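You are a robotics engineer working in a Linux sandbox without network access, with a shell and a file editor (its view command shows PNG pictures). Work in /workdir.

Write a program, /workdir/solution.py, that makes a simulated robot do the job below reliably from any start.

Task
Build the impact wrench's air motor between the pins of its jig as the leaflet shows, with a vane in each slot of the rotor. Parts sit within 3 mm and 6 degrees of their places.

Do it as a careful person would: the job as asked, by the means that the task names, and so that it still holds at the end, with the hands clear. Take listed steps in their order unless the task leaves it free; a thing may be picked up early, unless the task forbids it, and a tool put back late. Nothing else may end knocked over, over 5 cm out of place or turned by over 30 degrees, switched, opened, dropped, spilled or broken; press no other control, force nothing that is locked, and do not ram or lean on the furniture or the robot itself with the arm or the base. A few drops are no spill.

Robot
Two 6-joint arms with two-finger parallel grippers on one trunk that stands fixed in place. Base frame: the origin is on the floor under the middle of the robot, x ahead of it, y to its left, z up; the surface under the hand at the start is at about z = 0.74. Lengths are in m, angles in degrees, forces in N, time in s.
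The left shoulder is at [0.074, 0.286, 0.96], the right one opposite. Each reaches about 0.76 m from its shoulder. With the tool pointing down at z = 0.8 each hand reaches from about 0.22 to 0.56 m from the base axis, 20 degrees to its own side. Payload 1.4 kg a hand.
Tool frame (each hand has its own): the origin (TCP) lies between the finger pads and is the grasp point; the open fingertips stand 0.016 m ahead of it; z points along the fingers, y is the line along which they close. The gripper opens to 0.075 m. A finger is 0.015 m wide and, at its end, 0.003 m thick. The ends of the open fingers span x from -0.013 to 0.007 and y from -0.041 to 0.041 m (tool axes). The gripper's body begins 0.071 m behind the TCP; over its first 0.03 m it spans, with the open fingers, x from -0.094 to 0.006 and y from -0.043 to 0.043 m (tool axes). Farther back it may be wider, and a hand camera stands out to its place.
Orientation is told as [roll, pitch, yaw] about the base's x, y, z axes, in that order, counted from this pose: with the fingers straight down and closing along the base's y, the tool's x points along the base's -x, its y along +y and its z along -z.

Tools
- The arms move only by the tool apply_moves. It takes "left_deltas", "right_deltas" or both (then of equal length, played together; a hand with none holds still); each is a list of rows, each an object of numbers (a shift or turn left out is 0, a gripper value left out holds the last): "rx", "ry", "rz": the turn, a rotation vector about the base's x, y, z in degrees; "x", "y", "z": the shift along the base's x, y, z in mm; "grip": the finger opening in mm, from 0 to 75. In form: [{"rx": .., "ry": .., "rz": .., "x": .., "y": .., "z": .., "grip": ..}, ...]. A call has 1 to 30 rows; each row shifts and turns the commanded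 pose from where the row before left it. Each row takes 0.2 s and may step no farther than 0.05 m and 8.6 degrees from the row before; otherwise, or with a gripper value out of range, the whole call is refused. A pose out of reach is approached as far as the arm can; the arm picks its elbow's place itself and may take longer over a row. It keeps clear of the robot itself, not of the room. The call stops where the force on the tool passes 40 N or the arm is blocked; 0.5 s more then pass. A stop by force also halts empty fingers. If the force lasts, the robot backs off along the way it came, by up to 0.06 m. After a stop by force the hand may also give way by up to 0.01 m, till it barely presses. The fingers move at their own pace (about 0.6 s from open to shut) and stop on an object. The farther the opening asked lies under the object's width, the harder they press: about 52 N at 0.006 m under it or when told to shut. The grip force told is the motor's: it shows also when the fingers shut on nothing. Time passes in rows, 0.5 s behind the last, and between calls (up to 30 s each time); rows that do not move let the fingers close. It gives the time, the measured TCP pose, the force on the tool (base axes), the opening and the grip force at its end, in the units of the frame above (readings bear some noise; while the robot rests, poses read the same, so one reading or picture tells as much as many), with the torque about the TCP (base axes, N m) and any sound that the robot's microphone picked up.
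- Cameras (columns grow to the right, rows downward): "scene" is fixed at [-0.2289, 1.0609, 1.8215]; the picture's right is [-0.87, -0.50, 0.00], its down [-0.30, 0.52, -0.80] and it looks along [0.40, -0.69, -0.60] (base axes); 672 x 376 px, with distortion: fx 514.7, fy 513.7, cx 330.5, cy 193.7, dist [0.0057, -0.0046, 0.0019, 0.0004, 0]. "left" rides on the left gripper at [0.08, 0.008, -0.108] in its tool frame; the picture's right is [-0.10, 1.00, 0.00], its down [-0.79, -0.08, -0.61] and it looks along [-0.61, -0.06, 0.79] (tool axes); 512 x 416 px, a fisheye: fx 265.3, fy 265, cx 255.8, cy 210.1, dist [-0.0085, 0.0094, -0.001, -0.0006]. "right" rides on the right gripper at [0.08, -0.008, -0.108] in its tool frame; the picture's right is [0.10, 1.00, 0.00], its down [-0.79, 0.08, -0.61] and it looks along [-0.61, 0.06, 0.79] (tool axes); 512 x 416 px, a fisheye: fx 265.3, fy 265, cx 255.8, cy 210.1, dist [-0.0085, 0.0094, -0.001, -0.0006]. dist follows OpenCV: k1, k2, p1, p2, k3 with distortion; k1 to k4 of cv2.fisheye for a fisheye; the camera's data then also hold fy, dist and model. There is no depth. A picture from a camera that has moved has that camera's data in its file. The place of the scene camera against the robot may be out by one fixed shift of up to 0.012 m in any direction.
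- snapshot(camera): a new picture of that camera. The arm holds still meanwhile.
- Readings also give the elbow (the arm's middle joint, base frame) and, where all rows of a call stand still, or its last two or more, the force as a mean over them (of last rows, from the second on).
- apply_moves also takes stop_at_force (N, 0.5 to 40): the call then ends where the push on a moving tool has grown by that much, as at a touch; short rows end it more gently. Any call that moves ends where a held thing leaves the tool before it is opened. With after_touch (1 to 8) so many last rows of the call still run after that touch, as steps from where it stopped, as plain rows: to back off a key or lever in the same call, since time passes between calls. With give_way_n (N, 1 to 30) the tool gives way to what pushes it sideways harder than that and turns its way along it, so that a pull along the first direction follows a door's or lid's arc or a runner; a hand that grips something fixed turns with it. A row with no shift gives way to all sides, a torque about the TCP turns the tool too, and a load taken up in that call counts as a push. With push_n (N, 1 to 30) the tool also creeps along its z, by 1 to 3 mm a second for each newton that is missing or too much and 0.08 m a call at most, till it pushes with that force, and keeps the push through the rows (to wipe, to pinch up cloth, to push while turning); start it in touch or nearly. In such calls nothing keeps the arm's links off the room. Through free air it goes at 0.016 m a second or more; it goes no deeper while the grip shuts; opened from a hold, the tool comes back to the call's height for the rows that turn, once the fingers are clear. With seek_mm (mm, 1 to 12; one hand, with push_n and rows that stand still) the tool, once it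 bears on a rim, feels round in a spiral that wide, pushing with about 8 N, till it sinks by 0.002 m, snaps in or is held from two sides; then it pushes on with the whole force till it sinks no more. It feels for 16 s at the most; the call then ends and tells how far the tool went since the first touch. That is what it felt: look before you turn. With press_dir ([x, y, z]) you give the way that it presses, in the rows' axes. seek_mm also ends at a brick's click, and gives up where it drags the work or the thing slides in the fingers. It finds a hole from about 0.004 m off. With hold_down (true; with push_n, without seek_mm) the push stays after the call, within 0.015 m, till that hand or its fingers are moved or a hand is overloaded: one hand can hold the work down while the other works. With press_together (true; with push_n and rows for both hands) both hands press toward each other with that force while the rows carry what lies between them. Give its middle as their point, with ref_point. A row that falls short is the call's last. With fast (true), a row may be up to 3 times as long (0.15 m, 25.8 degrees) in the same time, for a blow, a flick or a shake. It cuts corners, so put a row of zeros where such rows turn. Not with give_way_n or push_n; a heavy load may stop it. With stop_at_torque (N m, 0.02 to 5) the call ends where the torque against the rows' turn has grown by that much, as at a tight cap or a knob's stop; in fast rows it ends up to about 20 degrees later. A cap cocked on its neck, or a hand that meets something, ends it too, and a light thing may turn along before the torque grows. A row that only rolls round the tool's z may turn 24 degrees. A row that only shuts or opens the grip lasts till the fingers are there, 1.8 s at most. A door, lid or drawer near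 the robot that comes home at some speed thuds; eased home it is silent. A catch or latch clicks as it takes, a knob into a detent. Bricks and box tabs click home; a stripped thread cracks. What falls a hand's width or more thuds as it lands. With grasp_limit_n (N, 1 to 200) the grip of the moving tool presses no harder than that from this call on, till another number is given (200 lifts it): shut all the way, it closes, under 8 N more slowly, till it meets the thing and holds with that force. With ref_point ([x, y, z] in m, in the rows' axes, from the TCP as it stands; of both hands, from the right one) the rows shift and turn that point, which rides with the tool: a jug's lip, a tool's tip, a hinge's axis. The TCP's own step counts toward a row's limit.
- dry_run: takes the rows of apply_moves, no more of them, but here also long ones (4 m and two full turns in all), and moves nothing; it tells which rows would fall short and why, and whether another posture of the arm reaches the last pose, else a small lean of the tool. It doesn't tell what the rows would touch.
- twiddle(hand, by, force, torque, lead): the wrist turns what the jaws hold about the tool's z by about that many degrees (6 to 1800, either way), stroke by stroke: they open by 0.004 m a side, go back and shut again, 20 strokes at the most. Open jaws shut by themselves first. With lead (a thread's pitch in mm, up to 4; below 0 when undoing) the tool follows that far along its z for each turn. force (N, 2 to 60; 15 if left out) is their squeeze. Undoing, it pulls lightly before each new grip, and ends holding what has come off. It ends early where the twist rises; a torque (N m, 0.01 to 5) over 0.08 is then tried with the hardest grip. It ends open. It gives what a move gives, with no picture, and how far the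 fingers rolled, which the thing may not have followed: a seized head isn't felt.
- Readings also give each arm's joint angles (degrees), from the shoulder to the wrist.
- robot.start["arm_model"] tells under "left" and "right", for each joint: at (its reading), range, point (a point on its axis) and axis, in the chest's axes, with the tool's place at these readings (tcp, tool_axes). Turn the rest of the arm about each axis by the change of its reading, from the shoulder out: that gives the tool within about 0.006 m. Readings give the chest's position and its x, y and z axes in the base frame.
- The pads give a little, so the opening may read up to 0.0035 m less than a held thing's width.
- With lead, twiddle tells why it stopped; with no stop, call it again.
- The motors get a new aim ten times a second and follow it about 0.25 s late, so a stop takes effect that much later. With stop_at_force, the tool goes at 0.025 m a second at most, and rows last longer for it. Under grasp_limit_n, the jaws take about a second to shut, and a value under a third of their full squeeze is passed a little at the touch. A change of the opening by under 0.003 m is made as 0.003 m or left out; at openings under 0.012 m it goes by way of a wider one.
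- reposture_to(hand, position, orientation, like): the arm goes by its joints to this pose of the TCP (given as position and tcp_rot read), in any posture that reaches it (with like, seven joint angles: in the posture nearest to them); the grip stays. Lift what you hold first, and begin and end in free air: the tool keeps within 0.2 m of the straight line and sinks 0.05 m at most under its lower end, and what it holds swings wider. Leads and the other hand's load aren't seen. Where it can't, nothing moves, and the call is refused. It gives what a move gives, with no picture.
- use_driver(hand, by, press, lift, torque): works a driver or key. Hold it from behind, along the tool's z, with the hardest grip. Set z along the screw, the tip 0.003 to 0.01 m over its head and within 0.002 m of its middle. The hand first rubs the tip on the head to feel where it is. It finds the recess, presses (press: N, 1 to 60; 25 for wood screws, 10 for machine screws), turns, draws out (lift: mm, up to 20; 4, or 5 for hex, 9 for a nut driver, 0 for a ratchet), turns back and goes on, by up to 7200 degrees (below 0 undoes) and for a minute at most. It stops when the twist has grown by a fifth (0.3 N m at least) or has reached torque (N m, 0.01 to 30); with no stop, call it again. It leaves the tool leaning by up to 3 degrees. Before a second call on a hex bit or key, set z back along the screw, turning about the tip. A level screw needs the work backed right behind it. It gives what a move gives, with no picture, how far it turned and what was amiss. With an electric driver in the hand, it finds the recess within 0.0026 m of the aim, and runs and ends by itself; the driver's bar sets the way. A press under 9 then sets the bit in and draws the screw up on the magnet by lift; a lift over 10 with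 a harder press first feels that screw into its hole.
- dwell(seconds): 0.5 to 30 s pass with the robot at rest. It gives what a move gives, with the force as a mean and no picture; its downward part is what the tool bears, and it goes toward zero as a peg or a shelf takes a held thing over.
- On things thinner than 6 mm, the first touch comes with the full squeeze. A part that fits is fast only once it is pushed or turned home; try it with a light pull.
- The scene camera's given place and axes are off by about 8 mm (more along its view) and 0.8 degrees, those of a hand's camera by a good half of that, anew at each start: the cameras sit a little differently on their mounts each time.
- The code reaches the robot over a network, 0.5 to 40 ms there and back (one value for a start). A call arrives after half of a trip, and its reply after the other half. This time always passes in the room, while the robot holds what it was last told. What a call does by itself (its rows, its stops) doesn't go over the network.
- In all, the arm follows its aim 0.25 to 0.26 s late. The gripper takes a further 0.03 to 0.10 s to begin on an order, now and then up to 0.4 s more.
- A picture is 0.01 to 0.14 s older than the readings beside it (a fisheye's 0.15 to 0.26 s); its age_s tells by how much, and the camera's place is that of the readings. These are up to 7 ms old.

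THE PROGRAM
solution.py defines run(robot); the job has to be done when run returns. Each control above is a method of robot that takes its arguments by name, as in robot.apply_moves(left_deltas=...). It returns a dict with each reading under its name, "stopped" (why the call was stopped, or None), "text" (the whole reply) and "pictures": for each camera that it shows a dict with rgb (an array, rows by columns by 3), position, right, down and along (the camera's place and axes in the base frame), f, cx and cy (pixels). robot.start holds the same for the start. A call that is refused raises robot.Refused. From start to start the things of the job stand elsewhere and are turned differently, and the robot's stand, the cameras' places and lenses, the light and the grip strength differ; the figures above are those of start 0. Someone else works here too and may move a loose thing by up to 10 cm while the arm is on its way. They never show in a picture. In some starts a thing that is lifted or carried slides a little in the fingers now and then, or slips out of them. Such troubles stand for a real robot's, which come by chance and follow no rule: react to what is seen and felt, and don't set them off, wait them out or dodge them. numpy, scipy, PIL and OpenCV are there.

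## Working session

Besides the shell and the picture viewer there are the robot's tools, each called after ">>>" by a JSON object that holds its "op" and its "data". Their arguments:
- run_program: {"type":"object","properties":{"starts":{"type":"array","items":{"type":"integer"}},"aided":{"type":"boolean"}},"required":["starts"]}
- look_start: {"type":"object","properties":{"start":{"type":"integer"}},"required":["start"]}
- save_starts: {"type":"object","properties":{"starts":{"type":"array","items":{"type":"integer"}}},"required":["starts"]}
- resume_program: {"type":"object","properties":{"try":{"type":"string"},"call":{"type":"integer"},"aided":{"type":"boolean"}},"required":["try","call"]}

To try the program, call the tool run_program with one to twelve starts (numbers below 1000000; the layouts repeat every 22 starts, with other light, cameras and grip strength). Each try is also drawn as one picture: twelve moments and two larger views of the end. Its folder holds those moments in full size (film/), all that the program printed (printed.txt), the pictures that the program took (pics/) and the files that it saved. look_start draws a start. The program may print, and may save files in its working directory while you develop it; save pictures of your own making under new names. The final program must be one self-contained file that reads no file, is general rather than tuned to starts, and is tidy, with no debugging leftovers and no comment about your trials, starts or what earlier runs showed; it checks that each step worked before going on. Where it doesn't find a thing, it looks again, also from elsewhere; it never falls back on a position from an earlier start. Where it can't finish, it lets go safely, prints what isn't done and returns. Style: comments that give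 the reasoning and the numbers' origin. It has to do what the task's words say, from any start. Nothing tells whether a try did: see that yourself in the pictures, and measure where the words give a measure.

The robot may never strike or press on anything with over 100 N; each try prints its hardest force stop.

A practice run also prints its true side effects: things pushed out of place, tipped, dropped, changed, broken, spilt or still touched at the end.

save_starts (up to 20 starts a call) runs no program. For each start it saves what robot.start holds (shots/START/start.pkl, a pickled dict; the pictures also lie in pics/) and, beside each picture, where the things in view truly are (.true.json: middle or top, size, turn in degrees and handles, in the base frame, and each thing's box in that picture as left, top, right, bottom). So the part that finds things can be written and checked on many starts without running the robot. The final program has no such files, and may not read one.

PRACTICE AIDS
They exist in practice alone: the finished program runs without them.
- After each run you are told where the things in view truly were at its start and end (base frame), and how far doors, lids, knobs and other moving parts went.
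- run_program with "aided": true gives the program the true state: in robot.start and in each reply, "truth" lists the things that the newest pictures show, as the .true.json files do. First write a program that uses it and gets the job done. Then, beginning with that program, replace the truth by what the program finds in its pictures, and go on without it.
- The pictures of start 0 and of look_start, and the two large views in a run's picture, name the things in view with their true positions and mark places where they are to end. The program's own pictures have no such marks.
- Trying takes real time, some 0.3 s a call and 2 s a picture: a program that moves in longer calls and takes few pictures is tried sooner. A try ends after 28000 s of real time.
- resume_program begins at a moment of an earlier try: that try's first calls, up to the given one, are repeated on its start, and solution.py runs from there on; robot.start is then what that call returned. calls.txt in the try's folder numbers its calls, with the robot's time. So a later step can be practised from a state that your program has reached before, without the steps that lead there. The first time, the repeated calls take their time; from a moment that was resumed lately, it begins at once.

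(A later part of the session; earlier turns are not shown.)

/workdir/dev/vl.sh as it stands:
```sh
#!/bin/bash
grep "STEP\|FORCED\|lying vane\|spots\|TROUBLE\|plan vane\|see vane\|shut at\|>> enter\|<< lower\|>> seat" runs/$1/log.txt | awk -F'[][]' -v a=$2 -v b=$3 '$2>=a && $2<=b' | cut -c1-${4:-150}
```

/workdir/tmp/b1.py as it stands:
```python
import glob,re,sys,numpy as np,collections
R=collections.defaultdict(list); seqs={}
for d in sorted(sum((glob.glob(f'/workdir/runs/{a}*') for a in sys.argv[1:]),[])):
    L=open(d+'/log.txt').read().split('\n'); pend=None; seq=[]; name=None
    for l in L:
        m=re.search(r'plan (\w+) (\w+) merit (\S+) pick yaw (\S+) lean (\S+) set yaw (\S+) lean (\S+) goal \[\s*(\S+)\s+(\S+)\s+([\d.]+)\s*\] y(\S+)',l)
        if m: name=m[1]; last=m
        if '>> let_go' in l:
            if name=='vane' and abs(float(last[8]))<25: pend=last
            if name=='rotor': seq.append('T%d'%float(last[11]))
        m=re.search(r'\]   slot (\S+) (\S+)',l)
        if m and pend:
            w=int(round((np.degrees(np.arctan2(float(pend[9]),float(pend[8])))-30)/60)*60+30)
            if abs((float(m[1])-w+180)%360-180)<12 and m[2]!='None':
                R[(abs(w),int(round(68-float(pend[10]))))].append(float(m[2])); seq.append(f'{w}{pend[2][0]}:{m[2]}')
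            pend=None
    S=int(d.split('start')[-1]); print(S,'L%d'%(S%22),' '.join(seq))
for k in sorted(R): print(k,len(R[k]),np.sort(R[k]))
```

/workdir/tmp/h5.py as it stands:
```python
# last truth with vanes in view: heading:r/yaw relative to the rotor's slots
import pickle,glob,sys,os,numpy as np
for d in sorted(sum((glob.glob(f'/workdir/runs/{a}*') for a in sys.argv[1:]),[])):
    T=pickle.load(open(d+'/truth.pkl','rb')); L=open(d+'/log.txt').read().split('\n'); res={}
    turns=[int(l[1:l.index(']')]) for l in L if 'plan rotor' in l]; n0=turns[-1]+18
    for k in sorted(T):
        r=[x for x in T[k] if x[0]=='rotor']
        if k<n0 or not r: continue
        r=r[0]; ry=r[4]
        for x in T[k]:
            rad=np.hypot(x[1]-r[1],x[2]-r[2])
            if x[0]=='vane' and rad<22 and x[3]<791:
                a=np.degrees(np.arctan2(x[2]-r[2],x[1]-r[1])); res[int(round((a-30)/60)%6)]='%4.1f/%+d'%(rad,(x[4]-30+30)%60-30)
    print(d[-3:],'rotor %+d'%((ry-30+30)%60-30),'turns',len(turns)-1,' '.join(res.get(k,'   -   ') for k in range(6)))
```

```bash
cd /workdir && python tmp/h5.py 056; python tmp/b1.py 056; python dev/stat.py 056 | head -60
```

```text
416 rotor +0 turns 1 12.5/+0 13.0/-1 11.7/-1 12.5/-2 13.0/+0 13.9/+0
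418 rotor -1 turns 0 11.7/-1 13.0/-1 12.5/-1 13.0/+0 13.0/-3 11.7/-1
419 rotor +0 turns 5 15.3/-1 15.0/-2 13.0/-2 12.5/-2 13.0/-2 13.4/-1
420 rotor -2 turns 1 12.1/-1 12.0/-2 13.0/+0 11.7/+0 12.0/+0 13.0/-1
424 rotor +0 turns 1 11.7/+0 12.0/+1 13.4/+0 12.5/+1 13.0/+0 12.5/+0
425 rotor +0 turns 7 13.9/+3 13.0/+2 13.4/+1 13.9/+1 13.0/+1 13.0/+2
431 rotor +0 turns 6 12.5/+0 14.0/-1 13.0/-2 11.7/+0 13.0/-2 13.9/-2
432 rotor +0 turns 3 12.5/+0 13.0/+0 13.9/+0 11.7/+0 14.0/+0 12.5/+0
416 L20 T30 -30l:-0.0 150l:1.7 T-30 30l:0.2 -30l:1.5 150l:1.4 -150l:1.6
418 L0 T30 30r:-0.1 -30r:0.3 90l:1.5 -90r:1.0 150l:1.5 -150l:1.7
419 L1 T30 -30l:2.5 T-30 -30l:-0.5 T-90 30l:3.4 T-30 -150l:1.8 T30 90l:3.8 -150r:1.6 T90 T90
420 L2 T30 30l:-0.3 -30l:-0.0 90l:0.2 -90r:0.2 150l:1.4 -150l:1.2 T30 T30
424 L6 T30 -30l:0.5 150l:0.8 T-30 30l:0.3 -30l:1.5 150l:1.8 -150r:0.9
425 L7 T-126 T150 -30l:4.6 T-150 -150r:1.4 T-90 30r:-0.1 -150r:0.9 T-30 30r:0.4 T-90 150l:1.2 T-150 T-150
431 L13 T30 -150r:1.3 T-30 -150r:1.7 T30 30r:-0.5 T-30 30r:2.8 T40 T90 30r:0.7 -150r:1.5
432 L14 T-133 T150 -30l:1.0 150l:0.5 T90 30r:0.1 -30l:-0.5 150l:1.8 -150r:1.5
(30, 16) 1 [4.6]
(30, 19) 9 [-0.5 -0.5  0.1  0.2  0.3  0.4  0.7  1.5  3.4]
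(30, 20) 5 [-0.5 -0.1 -0.   1.   2.8]
(30, 22) 3 [0.3 0.5 2.5]
(30, 23) 1 [1.5]
(30, 26) 3 [-0.3 -0.1 -0. ]
(90, 15) 3 [0.2 1.  3.8]
(90, 20) 2 [0.2 1.5]
(150, 25) 21 [0.5 0.8 0.9 0.9 1.2 1.2 1.3 1.4 1.4 1.4 1.5 1.5 1.5 1.6 1.6 1.7 1.7 1.7
 1.8 1.8 1.8]
416 L20 lag 5 cpu 102 high@[415] lowsee 
    62:the cylinder is not where it was | 499:the air motor is built
418 L0 lag 5 cpu 110 high@[172] lowsee 
    474:the air motor is built
419 L1 lag 6 cpu 104 high@[473, 477, 481] lowsee 197:0.27
    461:vane gripscore 0.29/53 | 569:the air motor is built
420 L2 lag 4 cpu 109 high@[96, 99, 409, 413, 417] lowsee 
    501:the air motor is built
424 L6 lag 4 cpu 97 high@[230, 415, 419, 423] lowsee 
    406:vane gripscore 0.33/49 | 489:the air motor is built
425 L7 lag 6 cpu 120 high@[102, 108, 111] lowsee 78:0.49 190:0.47 193:0.44
    261:vane gripscore 0.38/52 | 567:the air motor is built
431 L13 lag 5 cpu 113 high@[61, 64, 68, 80, 83, 658] lowsee 512:0.45 634:0.46
    178:rotor slid [3 0 3 0 -1 0] | 438:the fingers missed the rotor | 666:the air motor is built
432 L14 lag 6 cpu 128 high@[94, 97, 101, 116, 134, 140, 143, 269, 318, 322, 326, 338, 499, 502] lowsee 276:0.49 301:0.47 304:0.45
    122:(in) he cylinder has gone down beside its place | 248:vane gripscore 0.34/59 | 309:vane gripscore 0.25/51 | 481:vane gripscore 0.34/52 | 532:vane gripscore 0.39/49 | 611:the air motor is built
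```

```bash
cd /workdir && grep -n "slot \|plan rotor\|STEP" runs/056_start419/log.txt | tail -50
```

```text
1:[0] STEP ['black end plate'] 10 doubt
8:[26] STEP ['black end plate'] 10 
42:[61] STEP ['cylinder'] 9 
77:[96] STEP ['rotor'] 8 
78:[96] plan rotor right merit 64 pick yaw 3 lean 41 set yaw 30 lean 40 goal [ 0.  0. 28.] y30.0 t0.0 0.7s
131:[147] STEP ['vane'] 7 
182:[189]   slot -30 2.5
183:[189] STEP ['vane'] 6 
190:[189] plan rotor right merit 82 pick yaw 70 lean 45 set yaw 10 lean 45 goal [-0.2 -0.2 28. ] y-30.0 t0.0 0.4s
256:[256]   slot -31 -0.5
257:[256] STEP ['vane'] 5 
264:[256] plan rotor right merit 82 pick yaw 59 lean 45 set yaw 0 lean 45 goal [-0.2 -0.2 28. ] y-90.0 t0.0 0.4s
322:[317]   slot 30 3.4
323:[317] STEP ['vane'] 4 
330:[317] plan rotor left merit 88 pick yaw -60 lean 25 set yaw 0 lean 25 goal [-0.2  0.6 28.1] y-30.0 t0.1 0.4s
390:[376]   slot -151 1.8
391:[376] STEP ['vane'] 3 
398:[376] plan rotor left merit 88 pick yaw -61 lean 25 set yaw -0 lean 25 goal [-0.   0.  28.1] y30.0 t0.0 0.5s
464:[441]   slot 91 3.8
465:[441] STEP ['vane'] 2 
542:[500]   slot -148 1.6
543:[500] STEP ['bronze end plate'] 1 
546:[504]   slot 31 1.0
547:[504]   slot 91 3.3
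548:[504]   slot 151 1.5
549:[504]   slot -149 1.5
550:[504]   slot -89 1.3
553:[507]   slot -29 1.4
554:[507] STEP ['bronze end plate'] 1 
555:[507] plan rotor left merit 88 pick yaw -59 lean 25 set yaw 0 lean 25 goal [ 0.4  0.6 28.2] y90.0 t0.1 0.4s
569:[526]   slot 90 2.7
570:[526]   slot 150 1.6
571:[526]   slot -150 1.1
572:[526]   slot -90 1.0
573:[526]   slot -30 1.1
574:[526]   slot 30 2.3
```

```bash
cd /workdir && dev/vl.sh 056_start431 418 450 | cut -c1-200; cat src/80_moves.py
```

```text
[418] STEP ['vane'] 3 
[418] plan vane right merit 104 pick yaw 96 lean 45 set yaw 30 lean 40 goal [ 9.6  6.5 48.5] y-150.0 t5.0 0.2s
[418] plan vane none 0.1s
[418] plan vane none 0.1s
[418] plan vane none 0.1s
[418] plan vane left merit 51 pick yaw -84 lean 50 set yaw -30 lean 50 goal [-11.    6.5  43. ] y-30.0 t0.0 0.2s
[418] plan vane right merit 65 pick yaw 96 lean 35 set yaw 30 lean 35 goal [-11.   -5.4  43. ] y-150.0 t0.0 0.4s
[433]   shut at 11.8
[435]   shut at 11.8
[437]   shut at 11.8
[438] << TROUBLE close_on the fingers missed the rotor
[438] STEP ['vane'] 3 doubt

# ---------------------------------------------------------------- taking things up and setting them down

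class Grasps:
    """Ways to hold a thing: tool poses (p, R) in its frame, and what each is worth beforehand.

    `place` gives the middle of the pads' ends for each lean, as (back from the axis, height).
    `width` is what the fingers meet, `opening` how wide they come, `lift` how far up they are clear of it.
    """

    def __init__(self, shape, yaws, leans, places, width, opening, lift, frame=Pose()):
        rows = [(yaw, lean, *place) for yaw in yaws for lean in leans for place in places(lean)]
        self.yaw, self.lean, back, height = np.array(rows, float).T
        self.R = attitude(self.yaw, self.lean)
        self.p = np.outer(height, EZ) - back[:, None] * (attitude(self.yaw, 0) @ -EX) - PAD * self.R[..., 2]
        self.p, self.R = frame @ self.p, frame.R @ self.R
        clear = Hand(opening, whole=True).gap((shape.points - self.p[:, None]) @ self.R).min(1) > 1
        self.worth = np.where(clear, -0.15 * np.abs(self.lean - 15) - 0.5 * np.abs(back), -np.inf)
        self.width, self.opening, self.lift = width, opening, lift
        self.release = min(OPEN, max(width + 9, 13))  # under 12 mm the fingers go by way of a wider opening
        self.press = 0  # how much lower the hand is sent before it shuts

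    def tools(self, pose, which):
        return pose @ self.p[which], pose.R @ self.R[which]

    def holds(self, arm):
        """The pads give a little, so the opening reads less than the width."""
        return max(self.width - 3.5, 0.8) < arm.opening < self.width + 1


def tip_drop(lean):
    """How far the fingers' lowest corner lies below the middle of the pads' ends."""
    return 5 * np.cos(np.radians(lean)) + 6.5 * np.abs(np.sin(np.radians(lean)))


def ring_grasps(shape):
    """Across the outside, away from the notches; an end plate with the fingertips 2 mm above its underside."""
    yaws = [yaw for yaw in range(0, 360, 6) if abs(wrap(yaw - 90, 180)) > 27]
    places = lambda lean: [(0, max(2 + tip_drop(lean), shape.HEIGHT - 13))]
    grasps = Grasps(shape, yaws, range(0, 51, 5), places, 2 * shape.RADIUS, OPEN, 35)
    grasps.worth -= 0.2 * np.maximum(np.abs(wrap(grasps.yaw, 180)) - 40, 0)  # a notch shows best from the front
    grasps.worth -= np.maximum(grasps.lean - 40, 0)  # leaning farther, the camera gets too low to see the top
    return grasps


def shaft_grasps(pose):
    """Of a rotor that stands, all round; of one that lies, with the fingers closing level."""
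    yaws, leans = range(0, 360, 10), range(0, 51, 5)
    if pose.tilt > 20:
        yaws, leans = [heading(-pose.R[2])], range(40, 66, 5)
    grasps = Grasps(Rotor(), yaws, leans, lambda lean: [(0, 52)], 2 * Rotor.SHAFT_R, 34, 30)
    grasps.worth -= np.maximum(grasps.lean - 45, 0)  # leaning farther, the camera gets too low to see into the cylinder
    return grasps


def lying_grasps(shape, pose):
    """Of a round thing that lies: from above, either way round, with the pads' ends a little past its axis.
    First by the body; a rotor then by the shaft, for when its body lies against something;
    last from aslant, which reaches farther."""
    if isinstance(shape, Vane):
        yield lying_vane_grasps(pose, [0, 180], range(-50, 51, 5), (-13, 0, 13))
        yield lying_vane_grasps(pose, [90, 270], range(-50, 51, 5), (-4, 0, 4))
        return
    leans = [side * lean for side in (1, -1) for lean in range(40, 141, 5)]
    holds = [(shape.RADIUS, 2, (14, 20, 26), 24, 45)]
    if isinstance(shape, Rotor):
        holds += [(Rotor.SHAFT_R, 5, (52,), 24, 35), (Rotor.SHAFT_R, 1, (52,), 9, 35)]
    for rolls in ([0], [-15, 15], [-30, 30]):
        for radius, past, heights, spare, lift in holds:
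            places = lambda lean: [(-past * np.sign(lean), height) for height in heights]
            yaws = heading(pose.R[2]) + np.add.outer([0, 180], rolls).ravel()
            grasps = Grasps(shape, yaws, leans, places, 2 * radius, min(OPEN, 2 * radius + spare), lift)
            grasps.worth += 0.15 * (np.abs(grasps.lean - 15) - np.abs(np.abs(grasps.lean) - 90))
            yield grasps


def vane_grasps(most_lean):
    """By the faces, at the top, so that most of it can go into its slot."""
    places = lambda lean: [(back, Vane.HEIGHT - 5) for back in (-4.5, -3, -1.5, 0, 1.5, 3)]
    return Grasps(Vane(), [0, 180], range(5, most_lean + 1, 5), places, 2 * Vane.HALF_Y, 24, 28)


def lying_vane_grasps(pose, yaws, leans, backs):
    """The yaws count from the way that its lower end points.
    It may be only 3 mm high, so the fingertips are pressed onto what it lies on."""
    corners = pose @ Vane().solids[0].corners
    under = upright(np.r_[corners.mean(0)[:2], corners[:, 2].min()], heading(-pose.R[:, 2]))
    width = np.ptp(corners @ level(under.yaw + yaws[0] + 90))
    places = lambda lean: [(back, 2 + tip_drop(lean)) for back in backs]
    grasps = Grasps(Vane(), yaws, leans, places, width, max(width + 8, 14), 25, pose.inv() @ under)
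    grasps.release, grasps.press = max(width + 3, 13), 7
    return grasps


class Move:
    """A plan: this arm takes the thing with the tool at `grasp` in the thing's frame, and brings it to `goal`."""

    def __init__(self, arm, thing, grasps, which, goal, merit):
        self.arm, self.thing, self.grasps, self.goal, self.merit = arm, thing, grasps, goal, merit
        self.grasp = Pose(grasps.p[which], grasps.R[which])


class Handling(Bench):
    def rate(self, arm, thing, grasps, poses, which, openings, lift):
        """How well the grasps `which` (columns) suit a thing at each of some poses (rows)."""
        merits = np.full((len(poses), len(which)), -np.inf)
        if which.any():
            p, R = (np.concatenate(parts) for parts in zip(*(grasps.tools(pose, which) for pose in poses)))
            merits[:, which] = self.ease(arm, p, R, openings, [0, lift], self.known(thing)).reshape(len(poses), -1)
        return merits

    def taking(self, arm, thing, grasps, starts, which):
        """The camera, too, should have a free view of the thing."""
        which = which & (grasps.worth > -np.inf)
        merits = grasps.worth + self.rate(arm, thing, grasps, starts, which, [grasps.opening], grasps.lift + 10)
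        eyes, top = grasps.p + grasps.R @ arm.mount.p, EZ * thing.shape.HEIGHT
        return merits - [40 * hidden(start @ eyes, start @ top, self.known(thing), 0) for start in starts]

    def setting(self, arm, thing, grasps, goals, which):
        lift = 40 if thing.holder is self.jig else max(grasps.lift, OVER_ALL - lowest(thing.shape, goals[0]))
        return self.rate(arm, thing, grasps, goals, which, [grasps.width, grasps.release], lift)

    def plan(self, thing, grasps, goals, worths=0.0):
        """The best move of a thing to one of these goals, or None."""
        # Away from the jig, heights are seen to some mm only.
        start, moves = max(thing.pose, on_table(thing.shape, thing.pose), key=lambda pose: pose.p[2]), []
        for arm in self.arms:
            taking = self.taking(arm, thing, grasps, [start], True)[0]
            merits = self.setting(arm, thing, grasps, goals, taking > -np.inf) + taking + np.reshape(worths, (-1, 1))
            goal, grasp = np.unravel_index(merits.argmax(), merits.shape)
            moves.append(Move(arm, thing, grasps, grasp, goals[goal], merits.max()))
        return max((move for move in moves if move.merit > -np.inf), key=lambda move: move.merit, default=None)

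    def plan_stopover(self, thing, grasps, stops, later_grasps, goals):
        """A move to one of these poses on the table; best to one from which a single move leads to a goal."""
        onward = np.full(len(stops), -100.0)
        for arm in self.arms:
            setting = self.setting(arm, thing, later_grasps, goals, later_grasps.worth > -np.inf).max(0)
            taking = self.taking(arm, thing, later_grasps, stops, setting > -np.inf)
            onward = np.maximum(onward, (taking + setting).max(1))
        return self.plan(thing, grasps, stops, onward)

    def close_on(self, move):
        """Brings the fingers around a thing, looking at it on the way, and shuts them."""
        arm, thing, grasps = move.arm, move.thing, move.grasps
        planned, name = thing.pose, thing.shape.NAME
        self.travel(arm, (thing.pose @ move.grasp).moved(EZ * grasps.lift))
        arm.fingers(grasps.opening)
        for lift, within in ((10, 0), (0, 1.3), (0, 1.3), (0, 2), (0, 2.8), (None, 4)):
            view = self.look(arm)
            if not self.see(view, thing, 8 if lift else 4) or np.abs(thing.pose.minus(planned)).max() > 15:
                raise Trouble(f"the {name} is not where it was")
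            # To follow a fallen thing's turn about its axis would only tilt the fingers' line.
            level_R = turn_onto(planned.R[:, 2], thing.pose.R[:, 2]) @ planned.R
            target = Pose(thing.pose.p, level_R if planned.tilt > 10 else thing.pose.R) @ move.grasp
            miss = np.abs(target.minus(view.tool))
            if miss[:3].max() < within and miss[3:].max() < max(within, 3):
                break
            if lift is None or arm.reading.p[2] > arm.aim.p[2] + 9:
                raise Trouble(f"the hand doesn't get to the {name}")
            if lift:
                arm.move(target.moved(EZ * lift))
            else:
                arm.come_down(target)
        if grasps.press:
            arm.move(arm.goal.moved(-EZ * grasps.press), pace=2)
        for opening in (grasps.release, grasps.release, grasps.opening):  # fingers that stop short get a new try
            arm.fingers(0)
            if grasps.holds(arm):
                break
            arm.fingers(opening)
        else:
            raise Trouble(f"the fingers missed the {name}")
        # The pads have centred it between them.
        grip = view.tool.inv() @ thing.pose
        if grasps.press:  # and its underside is level with the fingertips
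            tool = view.tool.moved(EZ * (lowest(thing.shape, thing.pose) - lowest(Hand(0), view.tool)))
            grip = tool.inv() @ thing.pose
        arm.held, arm.squeezed = thing, arm.opening
        thing.grip = grip.moved(-EY * (grip @ (EZ * (move.grasp @ (EZ * PAD))[2]))[1])

    def pick(self, move):
        self.close_on(move)
        move.thing.holder = None
        move.arm.move(move.arm.goal.moved(EZ * (move.grasps.lift + 10)), pace=6)

    def let_go(self, move):
        arm, thing = move.arm, move.thing
        thing.pose, thing.grip, arm.held = arm.goal @ thing.grip, None, None
        arm.fingers(move.grasps.release)
        arm.move(arm.goal.moved(EZ * move.grasps.lift), pace=6)

    def set_down(self, move, pose):
        """On the table. The aim lies 3 mm too low, so that the thing surely bears on it."""
        arm, thing = move.arm, move.thing
        self.travel(arm, pose.moved(EZ * 15) @ thing.grip.inv())
        self.look(arm)
        arm.move(pose.moved(-EZ * 3) @ thing.grip.inv(), pace=3)
        self.let_go(move)
        thing.pose = pose

    def miss(self, arm, base, target, load_free=True):
        """How far the held thing is from a pose in the frame of the thing `base`, along that pose's axes."""
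        view = self.look(arm, load_free)
        # A low hand may hide the rotor, whose place the jig tells as well.
        if not self.see(view, base) and not (base.holder and view.anchored):
            raise Trouble(f"the {base.shape.NAME} is not to be seen")
        return ((base.pose @ target).inv() @ view.tool @ arm.held.grip).minus(Pose())

    def align(self, arm, base, target, within):
        """Brings the held thing to a pose in free air; `within` is what will do along its x and y."""
        slacks = []
        for attempt in range(6):
            arm.come_down(base.pose @ target @ arm.held.grip.inv())
            miss = self.miss(arm, base, target)
            if arm.reading.p[2] > arm.aim.p[2] + 5:  # in free air the tool comes to rest 4 mm above its aim at the most
                raise Trouble(f"the {arm.held.shape.NAME} bears on something")
            if (np.abs(miss) < np.r_[within, 1.5, 1, 1, 1.5] * (1 + 0.2 * attempt)).all():
                return
            slacks.append(arm.slack)
            arm.slack = np.mean(slacks, axis=0)  # part of each miss is chance, which the next one won't repeat
        if np.abs(miss).max() > 2.5:
            raise Trouble(f"the hand doesn't bring the {arm.held.shape.NAME} to its place")

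    def lower(self, arm, base, target, wiggle=()):
        """Lowers the held thing to a pose; tells how far from that it stays, along the pose's axes.

        The arm gives by about 1 mm per newton up and down, so a thing that stands on a rim bears on it lightly,
        and a wiggle (shifts along the thing's x and y, and turns about its z) lets it find the opening.
        An outstretched arm that gives also slides outward, by up to 0.8 mm for each mm.
        """
        steps = [(0, 0, 0), *wiggle, (0, 0, 0)]
        poses = [base.pose @ target @ upright((x, y, 0), yaw) @ arm.held.grip.inv() for x, y, yaw in steps]
        arm.move(*poses, pace=4, turning=2)
        slack = arm.slack
        miss = self.miss(arm, base, target, load_free=False)[:3]
        arm.slack = slack  # what holds the thing back is no error of the arm's
        if np.hypot(*miss[:2]) > 4.5 + 0.6 * max(miss[2], 0):
            raise Trouble(f"the {arm.held.shape.NAME} has gone down beside its place")
        return miss

    def enter(self, arm, base, rim, within, *patterns):
        """Starts the held thing into an opening; `rim` is its pose where it meets that.
        Pictures tell least about the distance from the camera, so later tries aim a little nearer and farther."""
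        for size, farther in ((4, 0), (5, -1.5), (6, 1.5)):
            sight = unit((base.pose @ rim.p - arm.goal @ arm.mount.p) * [1, 1, 0])
            aim = rim.moved(farther * sight @ base.pose.R)
            self.align(arm, base, aim.moved(EZ * 3), within)
            slid = np.zeros(3)
            for wiggle in [np.zeros((0, 3))] + [pattern(size) for pattern in patterns]:
                miss = self.lower(arm, base, aim.moved(-EZ * 7), wiggle - slid)
                if miss[2] < 3.5:
                    return
                slid = miss * [1, 1, 0]
        raise Trouble(f"the {arm.held.shape.NAME} doesn't go in")

    def seat(self, arm, base, goal):
        """Lowers the held thing till it is at its goal; each further try aims lower, and so presses harder."""
        for beyond, wiggle in ((0, ()), (3, ()), (3, spiral(2.5)), (6, spiral(4))):
            if self.lower(arm, base, goal.moved(-EZ * beyond), wiggle)[2] < 2.5 + beyond:
                return
        raise Trouble(f"the {arm.held.shape.NAME} doesn't go down to its seat")


def spiral(size):
    """Friction and backlash swallow the first 2 mm of a wiggle."""
    return [(*(radius * level(36 * step)[:2]), 0.6 * radius * np.sin(0.4 * step))
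            for step, radius in enumerate(np.linspace(1.5, size, int(10 * size)))]


def lengthwise(size):
    return [(x, 0, 0) for x, _, _ in spiral(size)]


def crosswise(size):
    return [(0, y, 0) for _, y, _ in spiral(size)]


def twist(size):
    return [(0, 0, share * size) for share in (0.5, -0.5, 1, -1)]
```

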